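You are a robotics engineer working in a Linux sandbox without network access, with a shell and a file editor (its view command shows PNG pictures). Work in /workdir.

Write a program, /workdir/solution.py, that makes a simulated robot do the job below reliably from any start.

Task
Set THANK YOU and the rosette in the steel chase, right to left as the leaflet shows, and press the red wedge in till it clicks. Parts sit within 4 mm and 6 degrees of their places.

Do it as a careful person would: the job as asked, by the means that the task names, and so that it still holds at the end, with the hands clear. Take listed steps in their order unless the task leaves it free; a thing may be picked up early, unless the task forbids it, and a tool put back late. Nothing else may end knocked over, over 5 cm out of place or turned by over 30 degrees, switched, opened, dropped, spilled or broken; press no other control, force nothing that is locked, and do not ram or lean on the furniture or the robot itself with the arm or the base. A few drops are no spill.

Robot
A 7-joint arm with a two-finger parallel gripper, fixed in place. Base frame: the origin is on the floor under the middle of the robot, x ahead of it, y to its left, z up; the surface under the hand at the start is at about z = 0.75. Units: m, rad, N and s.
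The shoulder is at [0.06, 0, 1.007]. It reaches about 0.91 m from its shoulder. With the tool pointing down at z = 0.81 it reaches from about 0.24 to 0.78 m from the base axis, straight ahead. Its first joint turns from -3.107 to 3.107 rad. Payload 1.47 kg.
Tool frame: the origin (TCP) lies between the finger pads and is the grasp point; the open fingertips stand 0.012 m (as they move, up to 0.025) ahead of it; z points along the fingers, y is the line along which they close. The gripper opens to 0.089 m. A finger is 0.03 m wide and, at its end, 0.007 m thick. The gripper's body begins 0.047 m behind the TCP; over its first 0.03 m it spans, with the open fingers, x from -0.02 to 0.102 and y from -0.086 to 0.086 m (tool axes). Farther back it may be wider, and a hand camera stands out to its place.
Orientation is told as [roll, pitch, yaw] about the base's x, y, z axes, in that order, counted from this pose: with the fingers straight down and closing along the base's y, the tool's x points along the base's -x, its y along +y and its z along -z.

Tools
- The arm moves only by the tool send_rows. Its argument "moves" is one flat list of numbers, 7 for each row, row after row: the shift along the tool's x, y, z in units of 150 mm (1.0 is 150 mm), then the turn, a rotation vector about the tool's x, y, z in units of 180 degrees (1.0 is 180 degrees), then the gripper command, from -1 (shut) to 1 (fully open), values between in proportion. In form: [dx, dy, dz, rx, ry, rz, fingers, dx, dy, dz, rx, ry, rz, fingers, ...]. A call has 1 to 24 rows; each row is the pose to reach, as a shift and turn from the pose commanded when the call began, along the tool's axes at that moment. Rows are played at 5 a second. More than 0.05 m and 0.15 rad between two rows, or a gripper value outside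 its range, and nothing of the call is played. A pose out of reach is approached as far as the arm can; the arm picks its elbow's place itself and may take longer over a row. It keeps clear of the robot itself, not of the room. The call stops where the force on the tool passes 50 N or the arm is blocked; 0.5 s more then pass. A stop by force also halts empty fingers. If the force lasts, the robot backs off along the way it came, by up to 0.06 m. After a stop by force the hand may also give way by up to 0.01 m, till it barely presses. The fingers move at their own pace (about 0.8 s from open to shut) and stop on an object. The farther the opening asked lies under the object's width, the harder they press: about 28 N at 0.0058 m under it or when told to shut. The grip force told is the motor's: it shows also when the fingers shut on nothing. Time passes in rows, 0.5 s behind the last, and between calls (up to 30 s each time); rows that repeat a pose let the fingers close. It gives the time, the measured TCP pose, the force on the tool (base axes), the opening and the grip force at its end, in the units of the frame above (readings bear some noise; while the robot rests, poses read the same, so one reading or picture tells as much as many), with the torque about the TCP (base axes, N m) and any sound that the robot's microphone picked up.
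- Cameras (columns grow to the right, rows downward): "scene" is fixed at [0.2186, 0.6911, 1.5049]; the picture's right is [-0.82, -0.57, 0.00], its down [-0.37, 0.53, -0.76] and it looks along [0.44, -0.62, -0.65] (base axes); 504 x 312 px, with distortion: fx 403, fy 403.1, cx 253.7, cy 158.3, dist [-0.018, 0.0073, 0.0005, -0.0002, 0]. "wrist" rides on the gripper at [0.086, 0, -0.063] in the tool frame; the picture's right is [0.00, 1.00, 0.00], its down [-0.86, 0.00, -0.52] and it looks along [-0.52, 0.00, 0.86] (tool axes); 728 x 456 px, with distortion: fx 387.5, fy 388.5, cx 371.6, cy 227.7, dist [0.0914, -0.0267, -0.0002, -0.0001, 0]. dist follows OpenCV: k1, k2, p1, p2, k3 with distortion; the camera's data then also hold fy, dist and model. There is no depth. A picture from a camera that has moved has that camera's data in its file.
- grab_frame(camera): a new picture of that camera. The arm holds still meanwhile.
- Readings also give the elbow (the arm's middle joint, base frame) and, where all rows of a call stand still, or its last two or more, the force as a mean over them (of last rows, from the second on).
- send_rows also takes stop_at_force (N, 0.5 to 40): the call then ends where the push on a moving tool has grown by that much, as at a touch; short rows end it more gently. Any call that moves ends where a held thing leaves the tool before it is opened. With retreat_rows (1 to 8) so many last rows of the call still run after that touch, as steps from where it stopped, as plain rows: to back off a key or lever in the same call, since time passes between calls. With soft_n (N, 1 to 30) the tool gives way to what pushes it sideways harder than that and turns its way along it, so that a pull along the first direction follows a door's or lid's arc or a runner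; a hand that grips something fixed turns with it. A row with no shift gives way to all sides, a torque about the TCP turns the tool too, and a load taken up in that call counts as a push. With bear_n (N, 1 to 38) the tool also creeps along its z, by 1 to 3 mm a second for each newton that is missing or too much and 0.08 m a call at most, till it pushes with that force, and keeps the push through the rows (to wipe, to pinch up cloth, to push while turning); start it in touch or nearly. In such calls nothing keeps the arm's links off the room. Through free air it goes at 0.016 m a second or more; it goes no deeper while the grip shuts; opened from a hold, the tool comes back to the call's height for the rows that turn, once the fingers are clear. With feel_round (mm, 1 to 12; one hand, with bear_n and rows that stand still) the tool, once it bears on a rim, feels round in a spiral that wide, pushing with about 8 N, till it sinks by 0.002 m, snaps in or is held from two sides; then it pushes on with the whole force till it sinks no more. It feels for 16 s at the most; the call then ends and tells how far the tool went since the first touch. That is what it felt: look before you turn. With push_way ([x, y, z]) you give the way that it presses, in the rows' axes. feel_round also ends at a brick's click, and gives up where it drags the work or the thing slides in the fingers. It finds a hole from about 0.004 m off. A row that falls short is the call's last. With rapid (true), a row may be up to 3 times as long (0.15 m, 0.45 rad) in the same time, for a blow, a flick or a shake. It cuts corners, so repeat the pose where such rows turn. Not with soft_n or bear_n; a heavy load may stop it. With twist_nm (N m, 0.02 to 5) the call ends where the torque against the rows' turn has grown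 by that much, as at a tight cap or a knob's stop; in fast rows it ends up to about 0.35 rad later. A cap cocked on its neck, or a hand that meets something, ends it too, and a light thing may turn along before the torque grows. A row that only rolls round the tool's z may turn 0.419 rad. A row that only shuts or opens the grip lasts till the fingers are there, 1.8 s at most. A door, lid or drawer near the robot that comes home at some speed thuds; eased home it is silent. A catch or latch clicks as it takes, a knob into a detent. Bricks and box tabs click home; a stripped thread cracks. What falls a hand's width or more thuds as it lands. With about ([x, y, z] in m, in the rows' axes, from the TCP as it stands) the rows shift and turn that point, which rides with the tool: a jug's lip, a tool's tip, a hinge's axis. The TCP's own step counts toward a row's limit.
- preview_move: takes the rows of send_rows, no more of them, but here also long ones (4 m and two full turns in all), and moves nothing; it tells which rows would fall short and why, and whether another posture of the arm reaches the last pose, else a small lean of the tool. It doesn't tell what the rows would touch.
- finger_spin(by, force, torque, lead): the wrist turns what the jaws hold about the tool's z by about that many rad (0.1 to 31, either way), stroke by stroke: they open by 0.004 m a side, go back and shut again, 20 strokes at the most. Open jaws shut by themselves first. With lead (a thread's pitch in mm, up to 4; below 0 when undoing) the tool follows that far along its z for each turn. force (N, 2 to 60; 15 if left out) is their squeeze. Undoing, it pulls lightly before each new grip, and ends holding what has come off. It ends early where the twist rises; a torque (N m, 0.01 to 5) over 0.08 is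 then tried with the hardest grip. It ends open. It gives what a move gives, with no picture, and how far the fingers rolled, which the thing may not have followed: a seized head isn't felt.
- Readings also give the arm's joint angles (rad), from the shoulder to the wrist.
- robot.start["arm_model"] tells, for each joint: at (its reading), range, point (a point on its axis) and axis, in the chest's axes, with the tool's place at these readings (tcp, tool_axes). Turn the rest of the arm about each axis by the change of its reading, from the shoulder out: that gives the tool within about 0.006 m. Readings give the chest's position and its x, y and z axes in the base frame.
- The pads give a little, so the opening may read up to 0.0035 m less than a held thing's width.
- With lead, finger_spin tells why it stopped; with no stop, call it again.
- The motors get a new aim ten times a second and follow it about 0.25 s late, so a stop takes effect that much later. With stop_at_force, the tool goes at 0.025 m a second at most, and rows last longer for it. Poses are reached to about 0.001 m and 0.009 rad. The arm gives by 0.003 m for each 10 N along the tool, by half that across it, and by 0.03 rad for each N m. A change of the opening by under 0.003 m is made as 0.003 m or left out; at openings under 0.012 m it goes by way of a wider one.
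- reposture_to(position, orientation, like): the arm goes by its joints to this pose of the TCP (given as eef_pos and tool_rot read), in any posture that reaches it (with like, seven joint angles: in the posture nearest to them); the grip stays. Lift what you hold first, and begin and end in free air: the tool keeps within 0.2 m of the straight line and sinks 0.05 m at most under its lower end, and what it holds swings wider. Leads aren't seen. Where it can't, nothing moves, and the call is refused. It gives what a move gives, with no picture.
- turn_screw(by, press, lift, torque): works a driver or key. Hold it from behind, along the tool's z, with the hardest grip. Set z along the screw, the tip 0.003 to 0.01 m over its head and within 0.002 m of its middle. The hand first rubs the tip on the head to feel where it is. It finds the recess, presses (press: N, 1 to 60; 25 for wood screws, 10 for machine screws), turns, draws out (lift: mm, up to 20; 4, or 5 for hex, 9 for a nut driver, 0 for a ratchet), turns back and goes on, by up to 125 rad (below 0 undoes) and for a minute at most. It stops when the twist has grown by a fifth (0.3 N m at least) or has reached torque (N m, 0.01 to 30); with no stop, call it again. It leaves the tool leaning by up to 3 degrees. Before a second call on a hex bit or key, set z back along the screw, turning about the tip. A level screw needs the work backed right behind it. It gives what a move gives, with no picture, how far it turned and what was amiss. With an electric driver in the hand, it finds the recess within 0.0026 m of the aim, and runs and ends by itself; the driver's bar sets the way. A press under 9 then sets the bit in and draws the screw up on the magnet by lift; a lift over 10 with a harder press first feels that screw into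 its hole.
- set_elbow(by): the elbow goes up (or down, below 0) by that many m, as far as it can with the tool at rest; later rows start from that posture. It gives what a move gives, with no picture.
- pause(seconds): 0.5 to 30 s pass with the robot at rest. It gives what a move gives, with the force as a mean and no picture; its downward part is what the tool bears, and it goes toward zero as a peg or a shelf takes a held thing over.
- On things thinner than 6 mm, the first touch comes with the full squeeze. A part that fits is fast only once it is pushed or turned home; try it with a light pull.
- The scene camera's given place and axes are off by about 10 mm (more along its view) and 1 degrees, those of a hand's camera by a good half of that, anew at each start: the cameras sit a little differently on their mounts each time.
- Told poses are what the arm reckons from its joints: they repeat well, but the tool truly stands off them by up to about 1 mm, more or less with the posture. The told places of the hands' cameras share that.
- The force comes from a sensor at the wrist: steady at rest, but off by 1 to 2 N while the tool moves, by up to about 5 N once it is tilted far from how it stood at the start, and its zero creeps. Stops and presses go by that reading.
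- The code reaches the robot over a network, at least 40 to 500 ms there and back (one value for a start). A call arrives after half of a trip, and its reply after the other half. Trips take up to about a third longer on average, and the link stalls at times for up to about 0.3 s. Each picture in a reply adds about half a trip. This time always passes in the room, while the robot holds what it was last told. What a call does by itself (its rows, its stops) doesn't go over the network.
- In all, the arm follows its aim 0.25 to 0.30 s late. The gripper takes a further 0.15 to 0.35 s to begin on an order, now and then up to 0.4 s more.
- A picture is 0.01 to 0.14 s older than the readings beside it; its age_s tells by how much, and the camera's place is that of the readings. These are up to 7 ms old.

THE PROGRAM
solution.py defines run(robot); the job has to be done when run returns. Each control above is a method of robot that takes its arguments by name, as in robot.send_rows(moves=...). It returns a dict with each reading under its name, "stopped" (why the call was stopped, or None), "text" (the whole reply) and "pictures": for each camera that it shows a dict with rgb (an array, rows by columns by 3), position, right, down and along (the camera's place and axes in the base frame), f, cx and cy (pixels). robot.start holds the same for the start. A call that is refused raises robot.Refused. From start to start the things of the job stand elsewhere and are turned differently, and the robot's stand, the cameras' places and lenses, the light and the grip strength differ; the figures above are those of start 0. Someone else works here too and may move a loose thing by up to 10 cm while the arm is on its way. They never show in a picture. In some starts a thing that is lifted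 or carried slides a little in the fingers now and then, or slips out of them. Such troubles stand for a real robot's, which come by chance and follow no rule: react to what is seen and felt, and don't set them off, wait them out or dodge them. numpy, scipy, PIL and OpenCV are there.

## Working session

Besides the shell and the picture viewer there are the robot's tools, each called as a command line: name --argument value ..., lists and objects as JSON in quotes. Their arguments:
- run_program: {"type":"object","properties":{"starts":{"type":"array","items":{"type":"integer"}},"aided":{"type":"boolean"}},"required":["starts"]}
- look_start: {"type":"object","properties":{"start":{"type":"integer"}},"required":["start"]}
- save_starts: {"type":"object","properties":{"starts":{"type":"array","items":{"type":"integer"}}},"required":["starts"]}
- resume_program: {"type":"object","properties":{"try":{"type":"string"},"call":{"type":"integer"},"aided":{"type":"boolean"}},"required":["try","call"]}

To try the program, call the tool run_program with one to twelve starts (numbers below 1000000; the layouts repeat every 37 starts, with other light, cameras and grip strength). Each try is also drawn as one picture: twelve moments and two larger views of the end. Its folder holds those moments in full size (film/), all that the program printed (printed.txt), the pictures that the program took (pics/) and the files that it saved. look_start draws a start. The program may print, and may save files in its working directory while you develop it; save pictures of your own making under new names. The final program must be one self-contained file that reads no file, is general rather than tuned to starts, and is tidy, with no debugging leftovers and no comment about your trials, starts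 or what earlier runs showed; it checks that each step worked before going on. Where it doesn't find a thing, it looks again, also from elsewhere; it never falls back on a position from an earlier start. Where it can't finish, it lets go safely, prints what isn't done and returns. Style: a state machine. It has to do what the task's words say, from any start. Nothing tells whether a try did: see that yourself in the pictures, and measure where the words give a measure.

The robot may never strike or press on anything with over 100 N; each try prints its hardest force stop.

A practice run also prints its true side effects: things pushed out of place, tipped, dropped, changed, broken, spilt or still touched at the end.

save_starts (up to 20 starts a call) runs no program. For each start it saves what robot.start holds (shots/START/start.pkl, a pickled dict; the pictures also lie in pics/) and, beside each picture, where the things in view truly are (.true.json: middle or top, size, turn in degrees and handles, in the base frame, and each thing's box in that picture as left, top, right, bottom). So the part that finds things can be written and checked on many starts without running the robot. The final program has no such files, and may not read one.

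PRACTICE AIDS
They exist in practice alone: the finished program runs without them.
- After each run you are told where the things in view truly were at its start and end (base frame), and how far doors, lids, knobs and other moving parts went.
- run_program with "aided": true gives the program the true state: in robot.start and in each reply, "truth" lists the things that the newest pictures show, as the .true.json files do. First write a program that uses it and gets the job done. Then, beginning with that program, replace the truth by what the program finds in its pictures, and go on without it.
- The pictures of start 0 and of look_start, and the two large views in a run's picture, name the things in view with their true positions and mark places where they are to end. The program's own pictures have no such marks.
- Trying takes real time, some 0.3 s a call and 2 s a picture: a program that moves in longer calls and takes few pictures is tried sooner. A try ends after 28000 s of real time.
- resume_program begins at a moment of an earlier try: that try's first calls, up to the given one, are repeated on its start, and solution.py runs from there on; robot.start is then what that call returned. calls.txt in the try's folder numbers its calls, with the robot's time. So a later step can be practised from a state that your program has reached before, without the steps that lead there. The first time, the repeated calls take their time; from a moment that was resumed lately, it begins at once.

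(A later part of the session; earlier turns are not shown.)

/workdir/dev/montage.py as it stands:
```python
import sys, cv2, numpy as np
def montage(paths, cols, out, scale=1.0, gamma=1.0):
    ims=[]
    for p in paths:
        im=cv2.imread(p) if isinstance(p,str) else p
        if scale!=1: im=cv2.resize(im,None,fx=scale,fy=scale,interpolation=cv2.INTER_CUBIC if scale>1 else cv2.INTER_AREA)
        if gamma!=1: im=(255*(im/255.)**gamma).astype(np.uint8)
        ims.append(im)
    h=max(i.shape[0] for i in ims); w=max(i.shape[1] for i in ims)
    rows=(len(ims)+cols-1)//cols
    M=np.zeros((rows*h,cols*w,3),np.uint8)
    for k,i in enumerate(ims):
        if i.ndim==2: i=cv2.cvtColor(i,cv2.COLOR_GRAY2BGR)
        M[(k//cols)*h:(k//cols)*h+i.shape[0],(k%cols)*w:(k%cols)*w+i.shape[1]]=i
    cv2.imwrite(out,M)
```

run_program --starts '[1]' --aided true

```text
start 1: the program ran to its end; ended at 44 s after 30 calls; force stops 0; side effects: none; picture: runs/004_start1/film.png
truly, at the start (base frame, m): steel chase middle [0.42, 0.103, 0.757], turned -119.0 degrees; letter t block middle [0.623, -0.033, 0.77], turned 165.0 degrees; letter h block middle [0.693, 0.002, 0.77], turned -90.0 degrees; letter a block middle [0.705, 0.105, 0.77], turned -170.0 degrees; letter n block middle [0.519, -0.102, 0.76], turned -159.0 degrees; letter k block middle [0.693, -0.05, 0.77], turned -90.0 degrees; blank space block middle [0.584, -0.051, 0.768], turned 92.0 degrees; letter y block middle [0.581, 0.106, 0.77], turned -90.0 degrees; letter o block middle [0.637, 0.106, 0.77], turned -90.0 degrees; letter u block middle [0.638, -0.116, 0.77], turned 31.0 degrees; rosette block middle [0.581, 0.054, 0.77], turned -90.0 degrees; locking wedge middle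 [0.581, -0.102, 0.776], turned -90.0 degrees; letter s block middle [0.637, 0.002, 0.77], turned -90.0 degrees; letter r block middle [0.637, 0.054, 0.77], turned -90.0 degrees; type board middle [0.637, 0.002, 0.755], turned -90.0 degrees; letter e block middle [0.693, 0.054, 0.77], turned -90.0 degrees
truly, at the end (base frame, m): steel chase middle [0.42, 0.103, 0.757], turned -119.0 degrees; letter h block middle [0.693, 0.002, 0.77], turned -90.0 degrees; letter a block middle [0.705, 0.105, 0.77], turned -170.0 degrees; letter n block middle [0.519, -0.102, 0.76], turned -159.0 degrees; letter k block middle [0.693, -0.05, 0.77], turned -90.0 degrees; letter y block middle [0.581, 0.106, 0.77], turned -90.0 degrees; letter o block middle [0.637, 0.106, 0.77], turned -90.0 degrees; rosette block middle [0.581, 0.054, 0.77], turned -90.0 degrees; letter r block middle [0.637, 0.054, 0.77], turned -90.0 degrees; letter s block middle [0.637, 0.002, 0.77], turned -90.0 degrees; type board middle [0.637, 0.002, 0.755], turned -90.0 degrees; letter e block middle [0.693, 0.054, 0.77], turned -90.0 degrees; stamped sheet middle [0.672, 0.259, 0.75], its own corners [[0.524, 0.365, 0.75], [0.523, 0.155, 0.75], [0.82, 0.154, 0.75], [0.821, 0.364, 0.75]], 100% lying open; clear hood middle [0.807, 0.019, 0.784], turned -93.0 degrees; stamp case middle [0.807, 0.019, 0.756], turned -93.0 degrees; invoice middle [0.605, -0.225, 0.75], its own corners [[0.496, -0.157, 0.75], [0.504, -0.304, 0.75], [0.714, -0.294, 0.75], [0.706, -0.146, 0.75]], 100% lying open
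[0.622 0.    0.995] [0.6219, 0.0012, 0.9949] [-0.001, 0.302, -0.002] [2.581, -0.902, -1.962, 1.012, -0.707, 1.93, -2.772] []
taken
dict_keys(['stopped', 'text', 'taken', 'truth', 'pictures'])
[0.704 0.15  1.058] [0.7026, 0.1509, 1.058] [0.002, -0.449, 0.0] [2.478, -0.681, -1.815, 1.494, -0.958, 1.134, -2.393] []
[0.804 0.05  0.992] [0.8039, 0.0511, 0.993] [0.005, -0.449, 0.0] [2.608, -0.967, -1.976, 1.141, -1.07, 1.112, -2.63] []
[0.804 0.22  0.992] [0.8041, 0.2194, 0.9928] [0.002, -0.449, -0.002] [3.063, -1.051, -2.087, 0.824, -1.121, 1.229, -2.485] []
[0.817 0.05  0.916] [0.817, 0.0514, 0.9162] [0.002, -0.352, 0.0] [2.71, -1.117, -2.033, 1.005, -1.101, 1.148, -2.667] []
[0.817 0.22  0.916] [0.8162, 0.2006, 0.916] [0.0, -0.352, 0.0] [3.068, -1.375, -1.569, 0.663, -1.649, 1.435, -2.543] []
[0.594 0.    0.911] [0.5931, -0.0199, 0.9102] [0.003, -0.007, 0.0] [2.032, -1.374, -1.339, 1.778, -1.328, 1.744, -2.426] []
[ 0.598 -0.09   0.853] [0.598, -0.1099, 0.8521] [0.005, -0.005, 0.0] [1.895, -1.461, -1.426, 1.772, -1.431, 1.684, -2.601] []
[ 0.599 -0.091  0.853] [0.5981, -0.11, 0.8516] [0.0, -0.002, 0.466] [1.922, -1.576, -1.339, 1.766, -1.531, 1.798, -3.058] []
[ 0.598 -0.09   0.853] [0.5979, -0.1091, 0.8516] [0.0, -0.004, -0.733] [1.918, -1.564, -1.349, 1.77, -1.522, 1.785, -1.855] []
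[0.671 0.05  0.859] [0.7203, -0.0626, 0.8564] [0.002, 0.249, -0.731] [2.773, -1.433, -1.463, 0.424, -1.424, 1.911, -2.302] []
[0.451 0.086 0.913] [0.5793, 0.113, 0.9006] [0.035, 0.452, -1.22] [2.173, -1.653, -1.26, 1.749, -1.201, 1.656, -1.07] []
[0.468 0.183 0.834] [0.6601, 0.1708, 0.8229] [0.026, -0.046, -1.231] [2.595, -1.468, -1.517, 1.461, -1.527, 1.639, -0.995] []
[0.467 0.188 0.834] [0.6624, 0.1755, 0.8218] [-0.042, -0.031, 0.34] [2.611, -1.48, -1.508, 1.447, -1.541, 1.641, -2.564] []
[0.378 0.018 0.834] [0.483, 0.1084, 0.8174] [0.028, -0.044, -1.234] [2.035, -1.477, -1.447, 2.262, -1.468, 1.618, -0.747] []
```

```bash
cd /workdir; ls runs/004_start1 runs/004_start1/pics; cat runs/004_start1/calls.txt | cut -c1-250 | head -40; cd dev; python3 -c "
from montage import *
import glob
f=sorted(glob.glob('../runs/004_start1/pics/*wrist.png'))
print(f)
montage(f[1:7],2,'m1.png',gamma=0.8)
montage(f[7:13],2,'m2.png',gamma=0.8)
"
```

```text
runs/004_start1:
calls.txt
film
film.png
log.pkl
pics
printed.txt
solution.py

runs/004_start1/pics:
000_scene.json
000_scene.png
000_wrist.json
000_wrist.png
002_wrist.json
002_wrist.png
004_wrist.json
004_wrist.png
007_wrist.json
007_wrist.png
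009_wrist.json
009_wrist.png
012_wrist.json
012_wrist.png
015_wrist.json
015_wrist.png
017_wrist.json
017_wrist.png
020_wrist.json
020_wrist.png
022_wrist.json
022_wrist.png
025_wrist.json
025_wrist.png
027_wrist.json
027_wrist.png
030_wrist.json
030_wrist.png
032_wrist.json
032_wrist.png
035_wrist.json
035_wrist.png
037_wrist.json
037_wrist.png
1 2.0 s send_rows
2 2.3 s grab_frame
3 4.8 s send_rows
4 5.1 s grab_frame
5 7.0 s send_rows
6 7.4 s grab_frame
7 10.1 s send_rows
8 10.4 s grab_frame
9 13.3 s send_rows
10 13.6 s grab_frame
11 16.2 s send_rows
12 16.6 s grab_frame
13 19.2 s send_rows
14 19.6 s grab_frame
15 21.2 s send_rows
16 21.6 s grab_frame
17 23.5 s send_rows
18 23.9 s grab_frame
19 27.6 s send_rows
20 28.0 s grab_frame
21 30.2 s send_rows
22 30.6 s grab_frame
23 33.0 s send_rows
24 33.4 s grab_frame
25 35.4 s send_rows
26 35.8 s grab_frame
27 39.3 s send_rows
28 39.6 s grab_frame
29 43.1 s send_rows
30 43.5 s grab_frame
['../runs/004_start1/pics/000_wrist.png', '../runs/004_start1/pics/002_wrist.png', '../runs/004_start1/pics/004_wrist.png', '../runs/004_start1/pics/007_wrist.png', '../runs/004_start1/pics/009_wrist.png', '../runs/004_start1/pics/012_wrist.png', '../runs/004_start1/pics/015_wrist.png', '../runs/004_start1/pics/017_wrist.png', '../runs/004_start1/pics/020_wrist.png', '../runs/004_start1/pics/022_wrist.png', '../runs/004_start1/pics/025_wrist.png', '../runs/004_start1/pics/027_wrist.png', '../runs/004_start1/pics/030_wrist.png', '../runs/004_start1/pics/032_wrist.png', '../runs/004_start1/pics/035_wrist.png', '../runs/004_start1/pics/037_wrist.png']
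```

View /workdir/dev/m1.png

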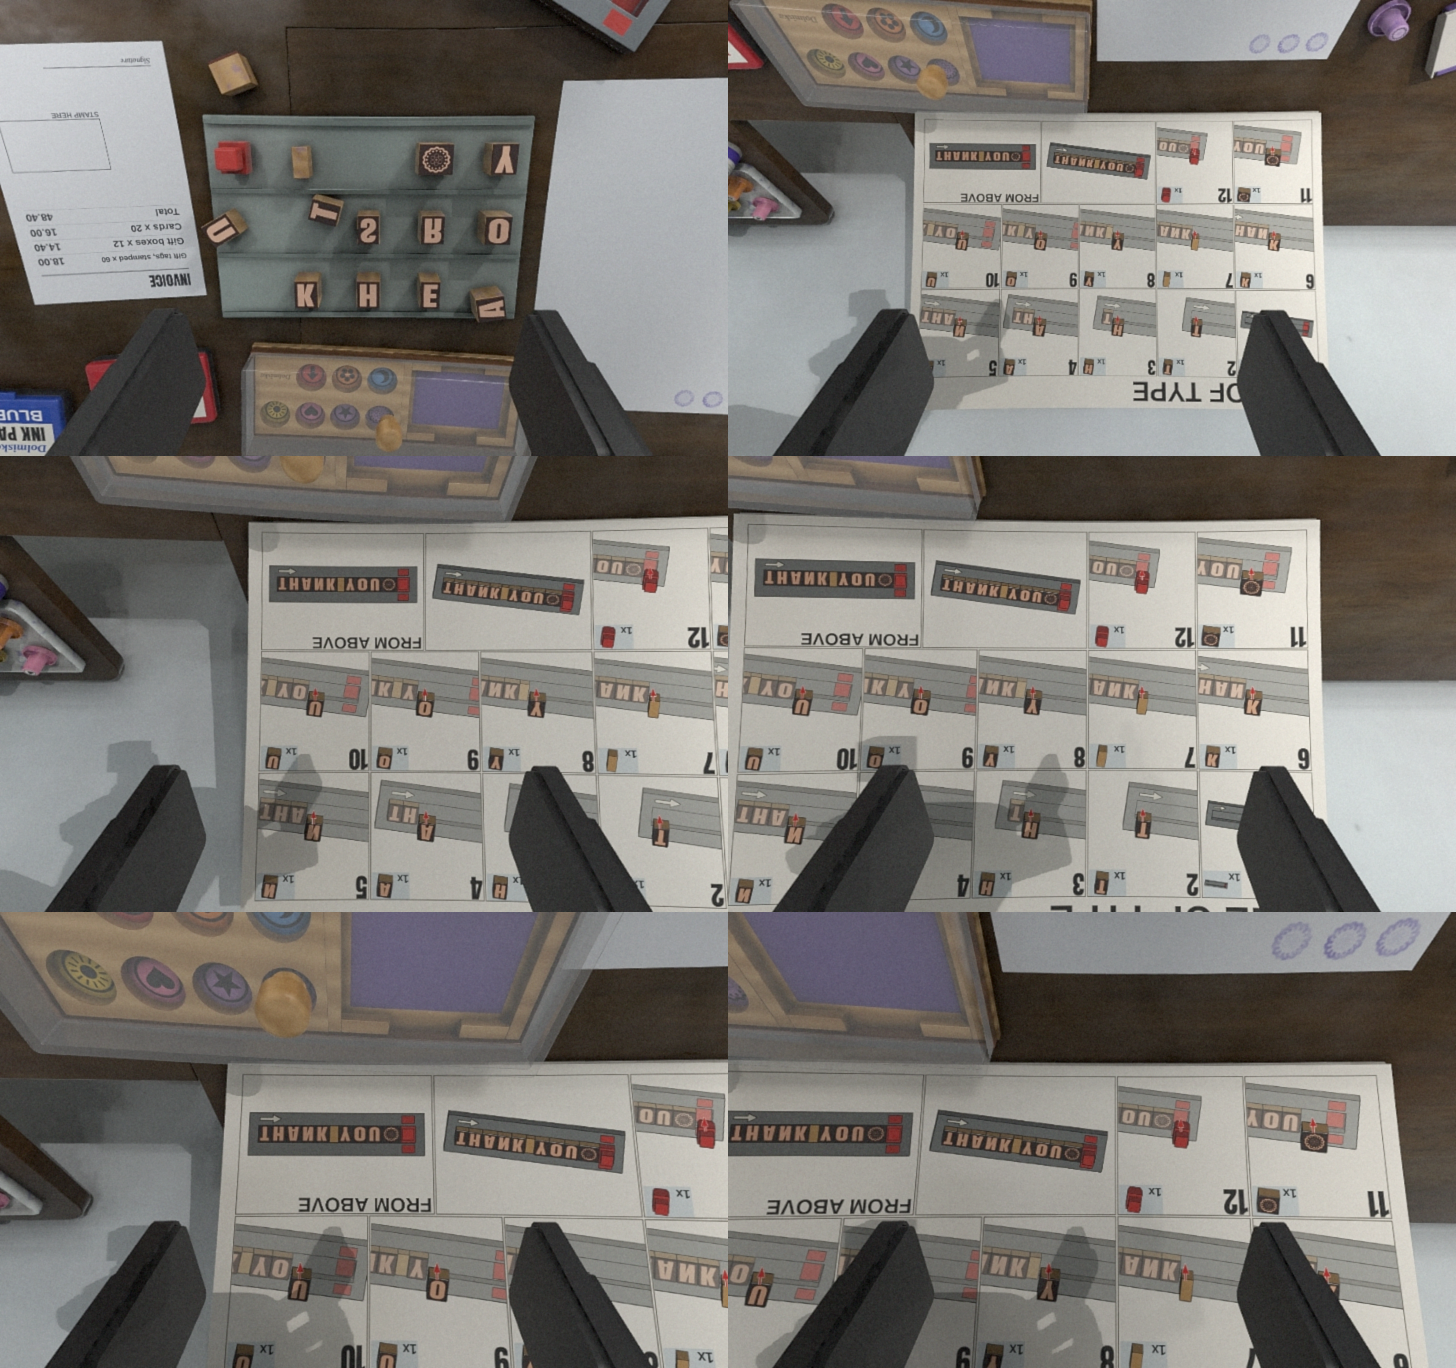

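View /workdir/runs/004_start1/film.png

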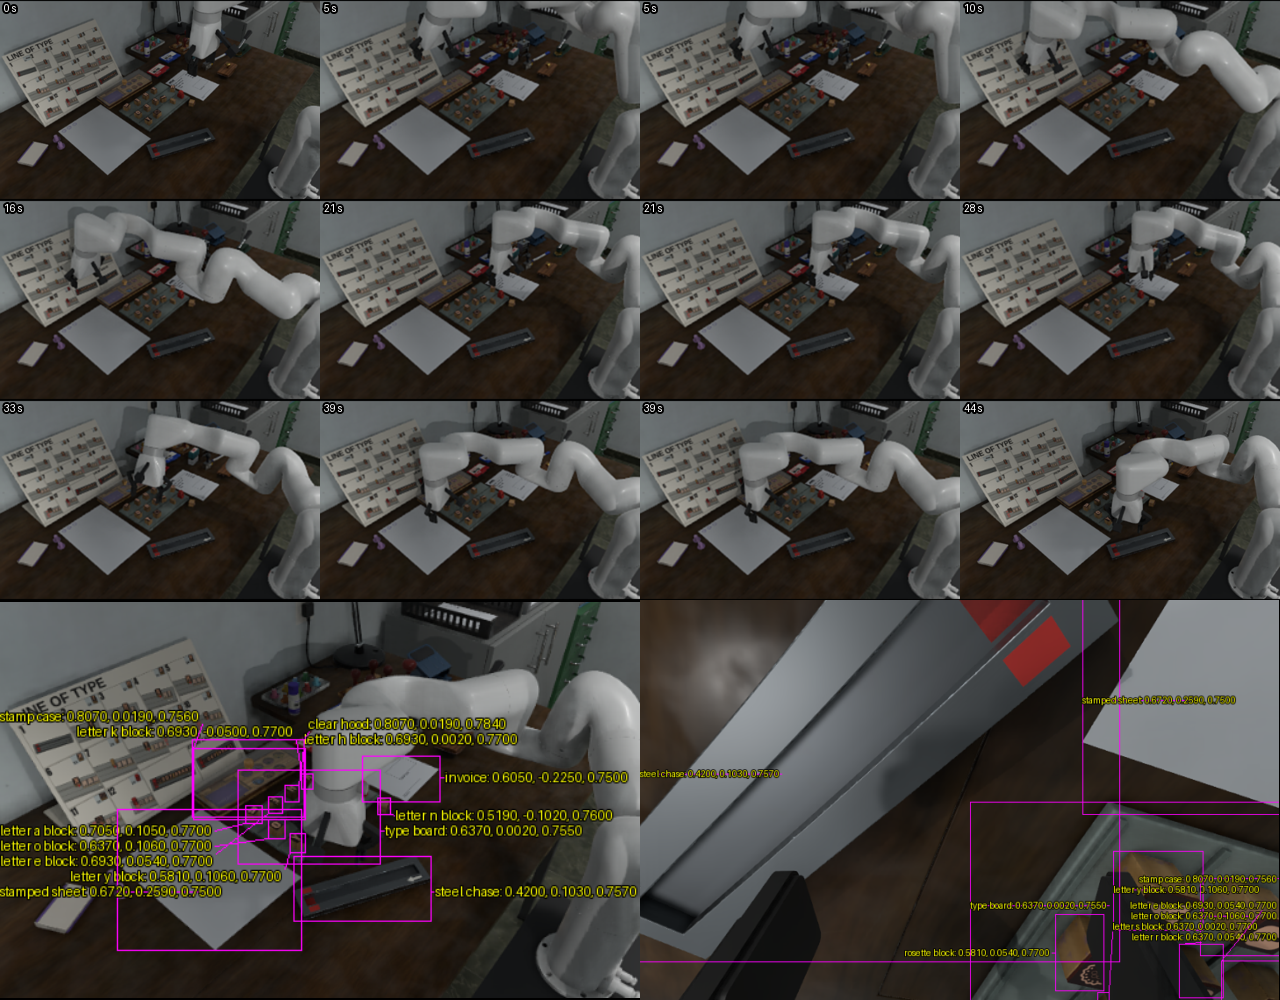

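```bash
cd /workdir/dev; python3 -c "
from montage import *
a=cv2.imread('../runs/004_start1/pics/012_wrist.png')[160:310,235:728]
b=cv2.imread('../runs/004_start1/pics/015_wrist.png')[160:310,200:693]
montage([cv2.rotate(a,cv2.ROTATE_180),cv2.rotate(b,cv2.ROTATE_180)],1,'m1.png',scale=3)
import pickle
L=pickle.load(open('../runs/004_start1/log.pkl','rb'))
print(L[0]['truth'][:2] if isinstance(L[0]['truth'],list) else L[0]['truth'])
"
```

```text
[{'name': 'steel chase', 'centre': [0.42, 0.103, 0.757], 'size': [0.248, 0.061, 0.014], 'yaw': -119.0, 'tilt': 0, 'foot_top_z': [0.75, 0.764]}, {'name': 'letter t block', 'centre': [0.623, -0.033, 0.77], 'size': [0.018, 0.024, 0.023], 'yaw': 165.0, 'tilt': 0, 'foot_top_z': [0.758, 0.781]}]
```

View /workdir/dev/m1.png

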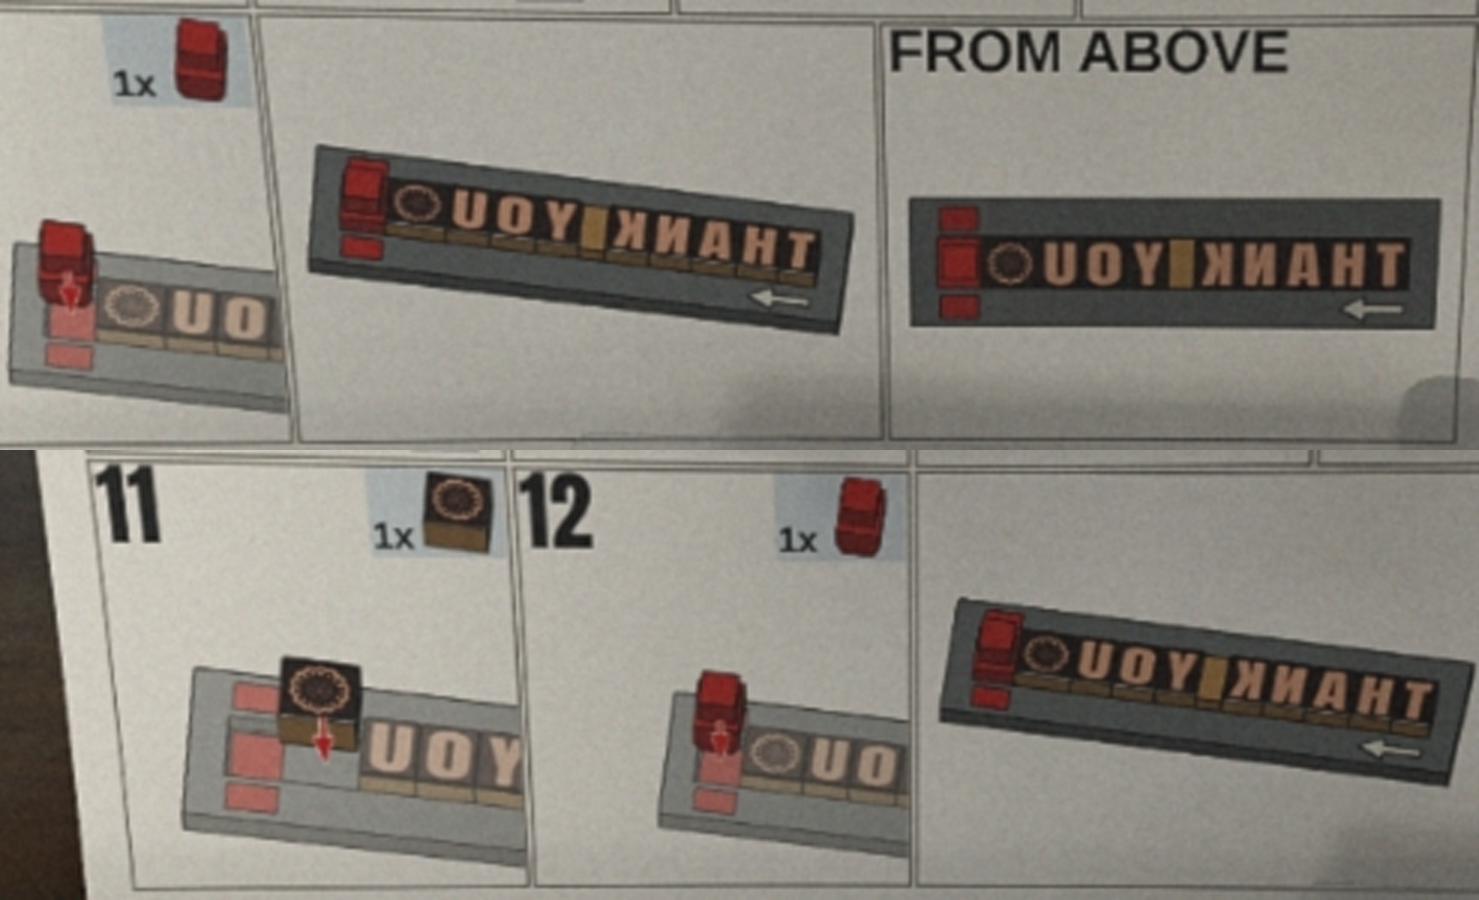

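View /workdir/dev/m2.png

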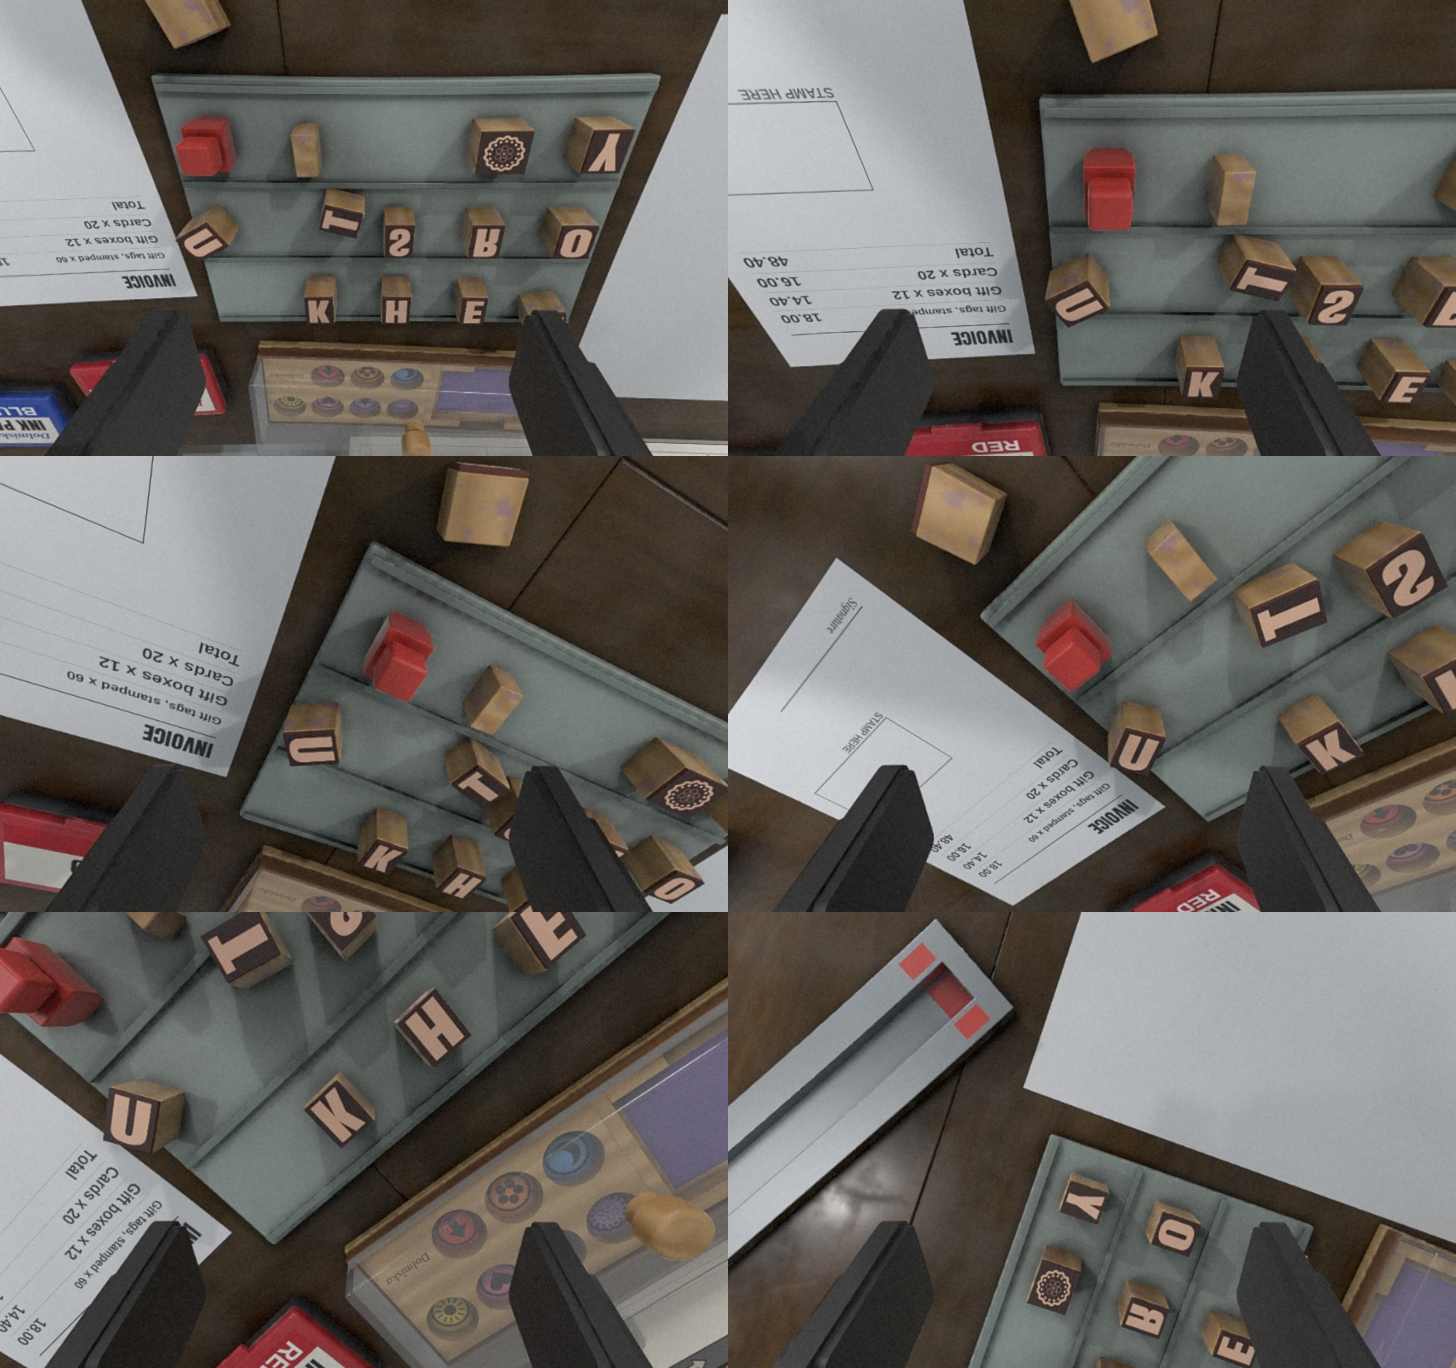

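```bash
cd /workdir; pip list 2>/dev/null | head -40; which gcc g++ cc; free -g; cat > dev/base.py <<'EOF'
import numpy as np, cv2, pickle, json
from scipy.spatial.transform import Rotation as Rot
R0 = np.diag([-1.0, 1.0, -1.0])
def rot_of(rpy): return Rot.from_euler('xyz', rpy).as_matrix() @ R0
def rpy_of(R): return Rot.from_matrix(R @ R0).as_euler('xyz')
def rv(v): return Rot.from_rotvec(v).as_matrix()
CAM_P=np.array([0.086,0,-0.063])
class Kin:
    def __init__(s,start):
        m=start['arm_model']; o=np.array(start['chest position'])
        s.at=np.array(m['at']); s.lim=np.array(m['range']); s.pt=np.array(m['point'])+o
        s.ax=np.array(m['axis']); s.ax/=np.linalg.norm(s.ax,axis=1)[:,None]
        s.tcp=np.array(m['tcp'])+o; s.R=rot_of(start['tool_rot'])
    def fk(s,q):
        R=np.eye(3); t=np.zeros(3); P=[];A=[]
        for k in range(7):
            P.append(R@s.pt[k]+t); A.append(R@s.ax[k])
            Q=cv2.Rodrigues(s.ax[k]*(q[k]-s.at[k]))[0]
            t=t+R@(s.pt[k]-Q@s.pt[k]); R=R@Q
        p=R@s.tcp+t; P=np.array(P);A=np.array(A)
        return p,R@s.R,np.vstack([np.cross(A,p-P).T,A.T]),P
    def ik(s,p,R,q,it=60):
        q=np.array(q,float)
        for _ in range(it):
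            a,B,J,_P=s.fk(q); e=np.r_[p-a,Rot.from_matrix(R@B.T).as_rotvec()]
            Ji=J.T@np.linalg.inv(J@J.T+1e-4*np.eye(6))
            n=np.zeros(7); n[2]=-0.5*q[2]
            d=Ji@e+(np.eye(7)-Ji@J)@n
            q=np.clip(q+d*min(1,0.4/np.abs(d).max()),s.lim[:,0],s.lim[:,1])
        return q,np.abs(e).max()
class Arm:
    def __init__(s, robot):
        s.robot=robot; s.last=robot.start; s.grip=1.0; s.sync(); s.log=[]; s.kin=Kin(robot.start)
    def sync(s):
        s.p=np.array(s.last['eef_pos'],float); s.R=rot_of(s.last['tool_rot'])
    def path(s, poses, step=0.045, turn=0.14):
        rows=[]; p,R,g=s.p,s.R,s.grip
        for q,Q,h in poses:
            w=Rot.from_matrix(R.T@Q).as_rotvec()
            n=max(1,int(np.ceil(np.linalg.norm(q-p)/step)),int(np.ceil(np.linalg.norm(w)/turn)))
            for k in range(1,n+1): rows.append((p+(q-p)*k/n,R@rv(w*k/n),h))
            p,R,g=q,Q,h
        return rows
    def play(s, rows, **kw):
        for i in range(0,len(rows),24):
            part=rows[i:i+24]; mv=[]
            for q,Q,h in part:
                mv+=list(s.R.T@(q-s.p)/0.15)+list(Rot.from_matrix(s.R.T@Q).as_rotvec()/np.pi)+[h]
            s.last=s.robot.send_rows(moves=[float(x) for x in mv],**kw)
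            s.grip=part[-1][2]; s.sync()
            if s.last['stopped']:
                print('STOP',s.last['stopped']); break
        return s.last
    def go(s,p=None,R=None,g=None,step=0.045,turn=0.14,hold=0,**kw):
        p=s.p if p is None else np.array(p,float); R=s.R if R is None else R; g=s.grip if g is None else g
        return s.play(s.path([(p,R,g)]*(1+hold),step,turn),**kw)
    def repost(s,p,R):
        az=np.arctan2(p[1],p[0]); yaw=rpy_of(R)[2]
        best=None
        for j7 in (-2,0,2):
            q,e=s.kin.ik(np.array(p),R,[az,0.2,0,1.3,0,1.1,j7])
            if best is None or e<best[1]: best=(q,e)
        print('like',np.round(best[0],2),best[1])
        s.last=s.robot.reposture_to(position=[float(x) for x in p],orientation=[float(x) for x in rpy_of(R)],like=[float(x) for x in best[0]]); s.sync()
        return s.last
    def shot(s,name='wrist'):
        r=s.robot.grab_frame(camera=name); r['state']=s.last; s.log.append(r); return r
    def save(s,fn='log.pkl'): pickle.dump(s.log,open(fn,'wb'))
def campose(target, dist, pitch=0.0, yaw=0.0):
    R=rot_of([0,pitch,yaw]); along=R@np.array([-0.515,0,0.857])
    c=np.array(target)-dist*along
    return c-R@CAM_P,R
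EOF
cd dev; python3 - <<'EOF'
from base import *
np.set_printoptions(precision=3,suppress=True,linewidth=150)
for s in range(0,37):
    d=pickle.load(open(f'../shots/{s}/start.pkl','rb'))
    k=Kin(d)
    p=np.array([0.6,0.05,0.8])
    q,e=k.ik(p,rot_of([0,0,0]),[0,0.2,0,1.3,0,1.1,2])
    w=d['pictures']['wrist']
    R=rot_of(d['tool_rot'])
    print(s,np.array(d['joint angles']),q,round(e,4),d['chest position'],w['rgb'].shape[:2],w['f'],R.T@(w['position']-d['eef_pos']),R.T@w['along'])
EOF
```

```text
               total        used        free      shared  buff/cache   available
Mem:               3           0           3           0           0           3
Swap:              0           0           0
0 [-0.614 -0.159  0.04   1.88   0.005  1.422  2.564] [ 0.2    0.463 -0.115  1.937  0.076  0.746  3.054] 0.1283 [0.0001, -0.0001, 1.0069] (456, 728) 387.5 [ 0.086  0.001 -0.063] [-0.519 -0.     0.855]
1 [ 1.377 -0.824 -0.89   2.133 -0.607  1.6   -2.482] [ 0.199  0.464 -0.115  1.935  0.075  0.747  3.054] 0.1272 [0.0, 0.0, 1.007] (456, 728) 387.5 [ 0.086  0.001 -0.063] [-0.517  0.     0.856]
2 [ 1.63  -0.609 -1.075  2.157 -0.543  1.34  -2.363] [ 0.2    0.464 -0.115  1.936  0.075  0.746  3.054] 0.1279 [-0.0, -0.0, 1.007] (456, 728) 387.5 [ 0.087  0.    -0.063] [-0.517  0.001  0.856]
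3 [ 1.276 -0.902 -0.916  2.182 -0.674  1.606 -2.573] [ 0.199  0.464 -0.114  1.935  0.075  0.748  3.054] 0.1271 [-0.0, -0.0001, 1.0071] (456, 728) 387.5 [ 0.086 -0.    -0.063] [-0.517  0.001  0.856]
4 [-0.583 -0.049  0.005  1.995  0.     1.196  2.564] [ 0.2    0.463 -0.116  1.936  0.076  0.746  3.054] 0.1283 [0.0001, -0.0001, 1.0071] (456, 728) 387.5 [ 0.086 -0.    -0.063] [-0.517 -0.001  0.856]
5 [ 1.382 -0.358 -0.768  1.99  -0.25   1.419 -2.456] [ 0.2    0.463 -0.116  1.937  0.076  0.745  3.054] 0.1283 [0.0, -0.0001, 1.007] (456, 728) 387.5 [ 0.087 -0.    -0.063] [-0.516 -0.001  0.856]
6 [-1.655 -0.812  1.056  2.019  0.682  1.593  2.386] [ 0.199  0.463 -0.115  1.935  0.075  0.748  3.054] 0.1282 [-0.0, 0.0001, 1.0068] (456, 728) 387.5 [ 0.085 -0.001 -0.064] [-0.518 -0.     0.855]
7 [-1.801 -0.737  1.051  2.002  0.623  1.566  2.248] [ 0.199  0.464 -0.115  1.936  0.075  0.746  3.054] 0.1274 [-0.0001, -0.0, 1.0071] (456, 728) 387.5 [ 0.086 -0.001 -0.063] [-0.518  0.001  0.856]
8 [ 0.73  -0.145 -0.204  2.094 -0.031  1.19  -2.606] [ 0.2    0.463 -0.115  1.937  0.076  0.745  3.054] 0.1282 [-0.0, -0.0, 1.0069] (456, 728) 387.5 [ 0.086  0.    -0.063] [-0.518  0.001  0.856]
9 [-1.831 -0.766  1.084  2.07   0.66   1.51   2.199] [ 0.199  0.462 -0.115  1.938  0.076  0.745  3.054] 0.1275 [-0.0, 0.0001, 1.0069] (456, 728) 387.5 [ 0.087 -0.001 -0.063] [-0.519 -0.     0.855]
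10 [ 0.949 -0.251 -0.361  2.073 -0.093  1.306 -2.52 ] [ 0.199  0.465 -0.115  1.935  0.076  0.747  3.054] 0.1273 [-0.0001, 0.0, 1.0074] (456, 728) 387.5 [ 0.086  0.    -0.063] [-0.517 -0.001  0.856]
11 [ 1.637 -0.709 -1.122  2.176 -0.642  1.37  -2.361] [ 0.198  0.464 -0.114  1.936  0.076  0.746  3.054] 0.1266 [-0.0001, 0.0001, 1.0071] (456, 728) 387.5 [ 0.085  0.    -0.063] [-0.517  0.001  0.856]
12 [ 0.951 -0.045  0.009  1.983 -0.002  1.203 -2.182] [ 0.198  0.464 -0.114  1.935  0.076  0.747  3.054] 0.127 [-0.0002, 0.0001, 1.0071] (456, 728) 387.5 [ 0.086  0.    -0.063] [-0.517  0.     0.856]
13 [ 1.48  -0.651 -1.192  1.894 -0.6    1.531 -2.742] [ 0.199  0.463 -0.115  1.937  0.076  0.745  3.054] 0.1274 [-0.0001, -0.0, 1.0071] (456, 728) 387.5 [ 0.086 -0.    -0.063] [-0.518 -0.001  0.855]
14 [-1.641 -0.813  1.075  2.065  0.693  1.548  2.386] [ 0.2    0.463 -0.116  1.936  0.075  0.746  3.054] 0.1283 [0.0, -0.0001, 1.0069] (456, 728) 387.5 [ 0.086 -0.001 -0.063] [-0.517 -0.001  0.856]
15 [-0.408  0.014 -0.087  1.916  0.     1.211  2.646] [ 0.198  0.464 -0.114  1.935  0.076  0.747  3.054] 0.1269 [-0.0001, -0.0, 1.0069] (456, 728) 387.5 [ 0.085  0.    -0.063] [-0.516  0.002  0.857]
16 [ 1.405 -0.86  -0.993  2.234 -0.691  1.496 -2.459] [ 0.199  0.464 -0.115  1.935  0.077  0.747  3.054] 0.1278 [-0.0001, 0.0001, 1.0071] (456, 728) 387.5 [ 0.087  0.001 -0.063] [-0.517 -0.001  0.856]
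17 [ 0.707  0.028  0.033  1.765 -0.002  1.347 -2.402] [ 0.199  0.463 -0.115  1.935  0.076  0.748  3.054] 0.1282 [0.0001, 0.0001, 1.0069] (456, 728) 387.5 [ 0.085  0.    -0.063] [-0.517 -0.001  0.856]
18 [-1.635 -0.88   1.115  2.129  0.766  1.522  2.374] [ 0.198  0.463 -0.114  1.935  0.075  0.747  3.054] 0.1272 [-0.0002, 0.0001, 1.0069] (456, 728) 387.5 [ 0.086  0.001 -0.063] [-0.516  0.001  0.856]
19 [ 1.283 -0.846 -0.773  2.14  -0.553  1.667 -2.492] [ 0.199  0.463 -0.115  1.935  0.075  0.747  3.054] 0.128 [-0.0001, 0.0002, 1.0069] (456, 728) 387.5 [ 0.086  0.    -0.063] [-0.516 -0.     0.856]
20 [ 1.45  -0.686 -1.176  2.054 -0.632  1.426 -2.663] [ 0.2    0.463 -0.115  1.936  0.076  0.747  3.054] 0.1282 [-0.0, -0.0001, 1.007] (456, 728) 387.5 [ 0.086 -0.    -0.063] [-0.515  0.     0.857]
21 [ 0.595 -0.058  0.002  1.749  0.     1.452 -2.545] [ 0.199  0.464 -0.115  1.936  0.076  0.746  3.054] 0.1279 [0.0, 0.0001, 1.007] (456, 728) 387.5 [ 0.086  0.001 -0.063] [-0.517 -0.001  0.856]
22 [ 1.169 -0.634 -0.602  2.162 -0.344  1.529 -2.463] [ 0.201  0.463 -0.116  1.936  0.076  0.747  3.054] 0.1291 [0.0002, -0.0002, 1.007] (456, 728) 387.5 [ 0.086 -0.    -0.063] [-0.516 -0.001  0.857]
23 [ 0.948 -0.246 -0.346  2.077 -0.086  1.299 -2.506] [ 0.199  0.464 -0.115  1.935  0.076  0.747  3.054] 0.128 [-0.0001, 0.0001, 1.007] (456, 728) 387.5 [ 0.086 -0.    -0.063] [-0.517 -0.001  0.856]
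24 [-0.829 -0.204  0.379  1.906  0.077  1.426  2.674] [ 0.199  0.463 -0.115  1.936  0.076  0.746  3.054] 0.1272 [-0.0001, 0.0, 1.0071] (456, 728) 387.5 [ 0.086  0.001 -0.063] [-0.518  0.001  0.856]
25 [-0.635 -0.044  0.014  1.796  0.     1.389  2.52 ] [ 0.199  0.463 -0.115  1.936  0.076  0.746  3.054] 0.1279 [0.0001, 0.0001, 1.0071] (456, 728) 387.5 [ 0.087  0.    -0.063] [-0.517 -0.001  0.856]
26 [-0.442 -0.028 -0.028  1.967 -0.002  1.201  2.674] [ 0.2    0.463 -0.116  1.936  0.076  0.746  3.054] 0.1284 [0.0, -0.0002, 1.007] (456, 728) 387.5 [ 0.086 -0.    -0.063] [-0.517  0.001  0.856]
27 [ 1.613 -0.639 -1.15   2.131 -0.593  1.349 -2.443] [ 0.2    0.463 -0.116  1.937  0.075  0.746  3.054] 0.1285 [0.0003, 0.0001, 1.007] (456, 728) 387.5 [ 0.086  0.    -0.063] [-0.516  0.     0.857]
28 [-0.415 -0.016 -0.037  1.904  0.     1.251  2.69 ] [ 0.2    0.463 -0.116  1.937  0.075  0.746  3.054] 0.1285 [0.0, -0.0002, 1.0068] (456, 728) 387.5 [ 0.086 -0.001 -0.063] [-0.518  0.     0.855]
29 [-0.41   0.021 -0.119  1.93   0.003  1.19   2.613] [ 0.2    0.463 -0.115  1.936  0.074  0.746  3.054] 0.1283 [-0.0002, -0.0001, 1.0068] (456, 728) 387.5 [ 0.086  0.    -0.063] [-0.517  0.     0.856]
30 [ 0.716  0.03   0.033  1.74   0.     1.372 -2.393] [ 0.2    0.463 -0.115  1.935  0.076  0.747  3.054] 0.1281 [-0.0001, -0.0002, 1.0068] (456, 728) 387.5 [ 0.086 -0.001 -0.063] [-0.516  0.001  0.857]
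31 [ 1.262 -0.916 -0.707  2.196 -0.546  1.705 -2.44 ] [ 0.2    0.464 -0.116  1.935  0.075  0.747  3.054] 0.1284 [-0.0001, -0.0001, 1.007] (456, 728) 387.5 [ 0.086 -0.    -0.064] [-0.517 -0.002  0.856]
32 [-1.772 -0.756  1.072  2.054  0.648  1.524  2.262] [ 0.2    0.464 -0.115  1.936  0.076  0.746  3.054] 0.1281 [0.0, 0.0, 1.0071] (456, 728) 387.5 [ 0.087  0.001 -0.064] [-0.517  0.     0.856]
33 [-0.578 -0.113  0.065  2.046  0.007  1.206  2.627] [ 0.198  0.463 -0.114  1.935  0.076  0.747  3.054] 0.1265 [0.0, -0.0001, 1.0069] (456, 728) 387.5 [ 0.086 -0.001 -0.064] [-0.516  0.001  0.857]
34 [ 0.576 -0.096 -0.007  1.848  0.     1.389 -2.571] [ 0.199  0.464 -0.115  1.935  0.076  0.748  3.054] 0.1277 [-0.0001, -0.0001, 1.0069] (456, 728) 387.5 [ 0.086 -0.001 -0.064] [-0.516  0.001  0.857]
35 [-0.38   0.024 -0.124  1.953  0.003  1.164  2.637] [ 0.199  0.463 -0.115  1.937  0.076  0.746  3.054] 0.1274 [-0.0, -0.0001, 1.007] (456, 728) 387.5 [ 0.086  0.    -0.063] [-0.518  0.001  0.856]
36 [ 1.189 -0.766 -0.684  2.197 -0.454  1.585 -2.491] [ 0.2    0.463 -0.115  1.937  0.076  0.746  3.054] 0.128 [0.0001, -0.0, 1.0071] (456, 728) 387.5 [ 0.086 -0.001 -0.063] [-0.517 -0.     0.856]which: no gcc in (/usr/local/sbin:/usr/local/bin:/usr/sbin:/usr/bin:/sbin:/bin)
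which: no g++ in (/usr/local/sbin:/usr/local/bin:/usr/sbin:/usr/bin:/sbin:/bin)
which: no cc in (/usr/local/sbin:/usr/local/bin:/usr/sbin:/usr/bin:/sbin:/bin)
```

```bash
cd /workdir; python3 - <<'EOF'
s=open('dev/base.py').read()
s=s.replace('''    def shot(s''','''    def to(s,p,yaw,pitch=0.0,g=None,hold=0,**kw):
        p=np.array(p,float); r0,p0,y0=rpy_of(s.R); y0%=2*np.pi
        if hasattr(s,'yaw'): y0=s.yaw+(y0-s.yaw+np.pi)%(2*np.pi)-np.pi
        n=max(1,int(np.ceil(np.linalg.norm(p-s.p)/0.045)),int(np.ceil(np.hypot(yaw-y0,pitch-p0)/0.13)))
        g=s.grip if g is None else g
        rows=[(s.p+(p-s.p)*k/n,rot_of([r0*(1-k/n),p0+(pitch-p0)*k/n,y0+(yaw-y0)*k/n]),g) for k in range(1,n+1)]
        s.yaw=yaw
        return s.play(rows+rows[-1:]*hold,**kw)
    def shot(s''')
open('dev/base.py','w').write(s)
EOF
cat > dev/ex2.py <<'EOF'
def run(robot):
    np.set_printoptions(precision=4,suppress=True,linewidth=150)
    a=Arm(robot); PI=np.pi
    r=a.repost([0.47,0.0,1.02],rot_of([0,0,PI])); print(r['text'])
    def look(t,d,pitch=0,yaw=PI):
        p,R=campose(t,d,pitch,yaw); r=a.to(p,yaw,pitch); print(np.round(p-a.p,4),np.round(Rot.from_matrix(R@a.R.T).as_rotvec(),4),r['joint angles']); r=a.shot(); return r
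    B=[0.637,0.0,0.76]; C=np.array([0.42,0.103,0.76]); u=np.array([np.cos(np.radians(-119)),np.sin(np.radians(-119)),0])
    look(B,0.33,0.5)
    look(B,0.28,0.3,PI-1.2)
    look(B,0.28,0.0,PI-2.4)
    look(B,0.28,0.3,PI+1.2)
    look(B,0.28,0.0,PI+2.4)
    look([0.581,-0.102,0.776],0.15,0.0,PI+1.57)
    look([0.581,-0.102,0.776],0.16,-0.3,PI+1.57)
    look([0.581,-0.102,0.776],0.16,-0.3,PI)
    look([0.581,-0.102,0.776],0.16,0.5,PI)
    look(C,0.25,0.5,PI-0.5)
    look(C-0.08*u,0.15,0.0,PI-0.5)
    look(C+0.08*u,0.15,0.0,PI-0.5)
    look(C-0.08*u,0.15,0.0,PI-0.5-1.57)
    look(C+0.08*u,0.15,0.0,PI-0.5+1.57)
    look(C+0.08*u,0.15,0.5,PI-0.5+1.57)
    look(C-0.08*u,0.15,0.5,PI-0.5+1.57)
    # touch the table with several openings
    for w in (0.089,0.05,0.035,0.024,0.012,0.0):
        g=w/0.089*2-1
        a.to([0.42,-0.1,0.79],PI,0,g=g,hold=4); a.shot()
        r=a.go([0.42,-0.1,0.755],step=0.004,stop_at_force=3)
        r2=robot.pause(seconds=0.5)
        print(w,r['grip_width'],r['eef_pos'],r['contact_force'],r2['eef_pos'],r2['contact_force'])
        if w==0.024: print(r['text'])
    a.to([0.42,-0.1,0.85],PI,0,g=1)
    a.save()
EOF
cat dev/base.py dev/ex2.py > solution.py
```

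```text
(no output)
```

run_program --starts '[1]' --aided true

```text
start 1: the program ran to its end; ended at 103 s after 60 calls; force stops 0; side effects: none; picture: runs/005_start1/film.png
truly, at the start (base frame, m): steel chase middle [0.42, 0.103, 0.757], turned -119.0 degrees; letter t block middle [0.623, -0.033, 0.77], turned 165.0 degrees; letter h block middle [0.693, 0.002, 0.77], turned -90.0 degrees; letter a block middle [0.705, 0.105, 0.77], turned -170.0 degrees; letter n block middle [0.519, -0.102, 0.76], turned -159.0 degrees; letter k block middle [0.693, -0.05, 0.77], turned -90.0 degrees; blank space block middle [0.584, -0.051, 0.768], turned 92.0 degrees; letter y block middle [0.581, 0.106, 0.77], turned -90.0 degrees; letter o block middle [0.637, 0.106, 0.77], turned -90.0 degrees; letter u block middle [0.638, -0.116, 0.77], turned 31.0 degrees; rosette block middle [0.581, 0.054, 0.77], turned -90.0 degrees; locking wedge middle [0.581, -0.102, 0.776], turned -90.0 degrees; letter s block middle [0.637, 0.002, 0.77], turned -90.0 degrees; letter r block middle [0.637, 0.054, 0.77], turned -90.0 degrees; type board middle [0.637, 0.002, 0.755], turned -90.0 degrees; letter e block middle [0.693, 0.054, 0.77], turned -90.0 degrees
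truly, at the end (base frame, m): steel chase middle [0.42, 0.103, 0.757], turned -119.0 degrees; letter t block middle [0.623, -0.033, 0.77], turned 165.0 degrees; letter h block middle [0.693, 0.002, 0.77], turned -90.0 degrees; letter a block middle [0.705, 0.105, 0.77], turned -170.0 degrees; letter n block middle [0.519, -0.102, 0.76], turned -159.0 degrees; letter k block middle [0.693, -0.05, 0.77], turned -90.0 degrees; blank space block middle [0.584, -0.051, 0.768], turned 92.0 degrees; letter y block middle [0.581, 0.106, 0.77], turned -90.0 degrees; letter o block middle [0.637, 0.106, 0.77], turned -90.0 degrees; letter u block middle [0.638, -0.116, 0.77], turned 31.0 degrees; rosette block middle [0.581, 0.054, 0.77], turned -90.0 degrees; locking wedge middle [0.581, -0.102, 0.776], turned -90.0 degrees; invoice middle [0.605, -0.225, 0.75], its own corners [[0.496, -0.157, 0.75], [0.504, -0.304, 0.75], [0.714, -0.294, 0.75], [0.706, -0.146, 0.75]], 100% lying open; letter s block middle [0.637, 0.002, 0.77], turned -90.0 degrees; type board middle [0.637, 0.002, 0.755], turned -90.0 degrees; letter r block middle [0.637, 0.054, 0.77], turned -90.0 degrees
, 0.38, 0.667, 0.337]
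[ 0.0004 -0.0002  0.0009] [ 0.0008 -0.0027 -0.0004] [-0.607, 0.265, 1.033, 2.32, -0.349, 0.717, 2.749]
[ 0.0001  0.0004 -0.0003] [0.0024 0.0044 0.0014] [-1.792, 0.876, 1.822, 2.683, -1.026, 1.059, -0.232]
[-0.0003 -0.0004 -0.0007] [-0.0026 -0.0026 -0.0015] [-2.253, 1.239, 1.566, 2.859, -1.169, 0.826, -0.642]
[ 0.0003 -0.0001  0.0003] [ 0.0026  0.0026 -0.0017] [-1.496, 1.105, 1.459, 2.623, -1.419, 0.616, -0.005]
STOP stopped in row 9: the force on the tool changed by as much as was asked; the commanded pose now lies on the row's line, as far along as the tool got
0.089 0.0888 [0.4201, -0.1005, 0.7623] [0.5, 0.1, 0.5] [0.4201, -0.1005, 0.7623] [0.5, 0.1, 0.4]
STOP stopped in row 7: the force on the tool changed by as much as was asked; the commanded pose now lies on the row's line, as far along as the tool got
0.05 0.05 [0.4199, -0.1005, 0.7729] [0.3, 0.0, 0.7] [0.4199, -0.1005, 0.7729] [0.6, -0.1, 0.7]
STOP stopped in row 6: the force on the tool changed by as much as was asked; the commanded pose now lies on the row's line, as far along as the tool got
0.035 0.0348 [0.4206, -0.0995, 0.7746] [0.8, 0.2, 1.0] [0.4205, -0.0994, 0.7746] [0.5, 0.2, 0.7]
STOP stopped in row 6: the force on the tool changed by as much as was asked; the commanded pose now lies on the row's line, as far along as the tool got
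0.024 0.024 [0.4202, -0.0997, 0.775] [0.4, 0.5, 0.8] [0.4202, -0.0997, 0.775] [0.4, 0.4, 0.6]
time_s: 88.3
eef_pos: [0.4202, -0.0997, 0.775]
tool_rot: [0.002, 0.0, 3.136]
contact_force: [0.4, 0.5, 0.8]
torque: [-0.07, 0.04, 0.01]
grip_width: 0.024
grip_force: 0.1
joint angles: [-1.772, 0.785, 1.436, 2.505, -1.115, 0.897, 0.52]
elbow: [0.069, -0.2181, 1.209]
joints allow a turn about the tool's z of: [3.142, -3.665]
chest position: [0.0, 0.0, 1.007]
chest axes: [[1.0, 0.0, 0.0], [0.0, 1.0, 0.0], [0.0, 0.0, 1.0]]
stopped in row 6: the force on the tool changed by as much as was asked; the commanded pose now lies on the row's line, as far along as the tool got
STOP stopped in row 6: the force on the tool changed by as much as was asked; the commanded pose now lies on the row's line, as far along as the tool got
0.012 0.012 [0.42, -0.1004, 0.775] [-0.1, 0.4, 0.8] [0.42, -0.1004, 0.775] [0.3, 0.2, 0.2]
STOP stopped in row 6: the force on the tool changed by as much as was asked; the commanded pose now lies on the row's line, as far along as the tool got
0.0 0.0 [0.4203, -0.0994, 0.7743] [0.1, 0.3, 0.8] [0.4202, -0.0994, 0.7743] [0.4, -0.1, 0.6]
```

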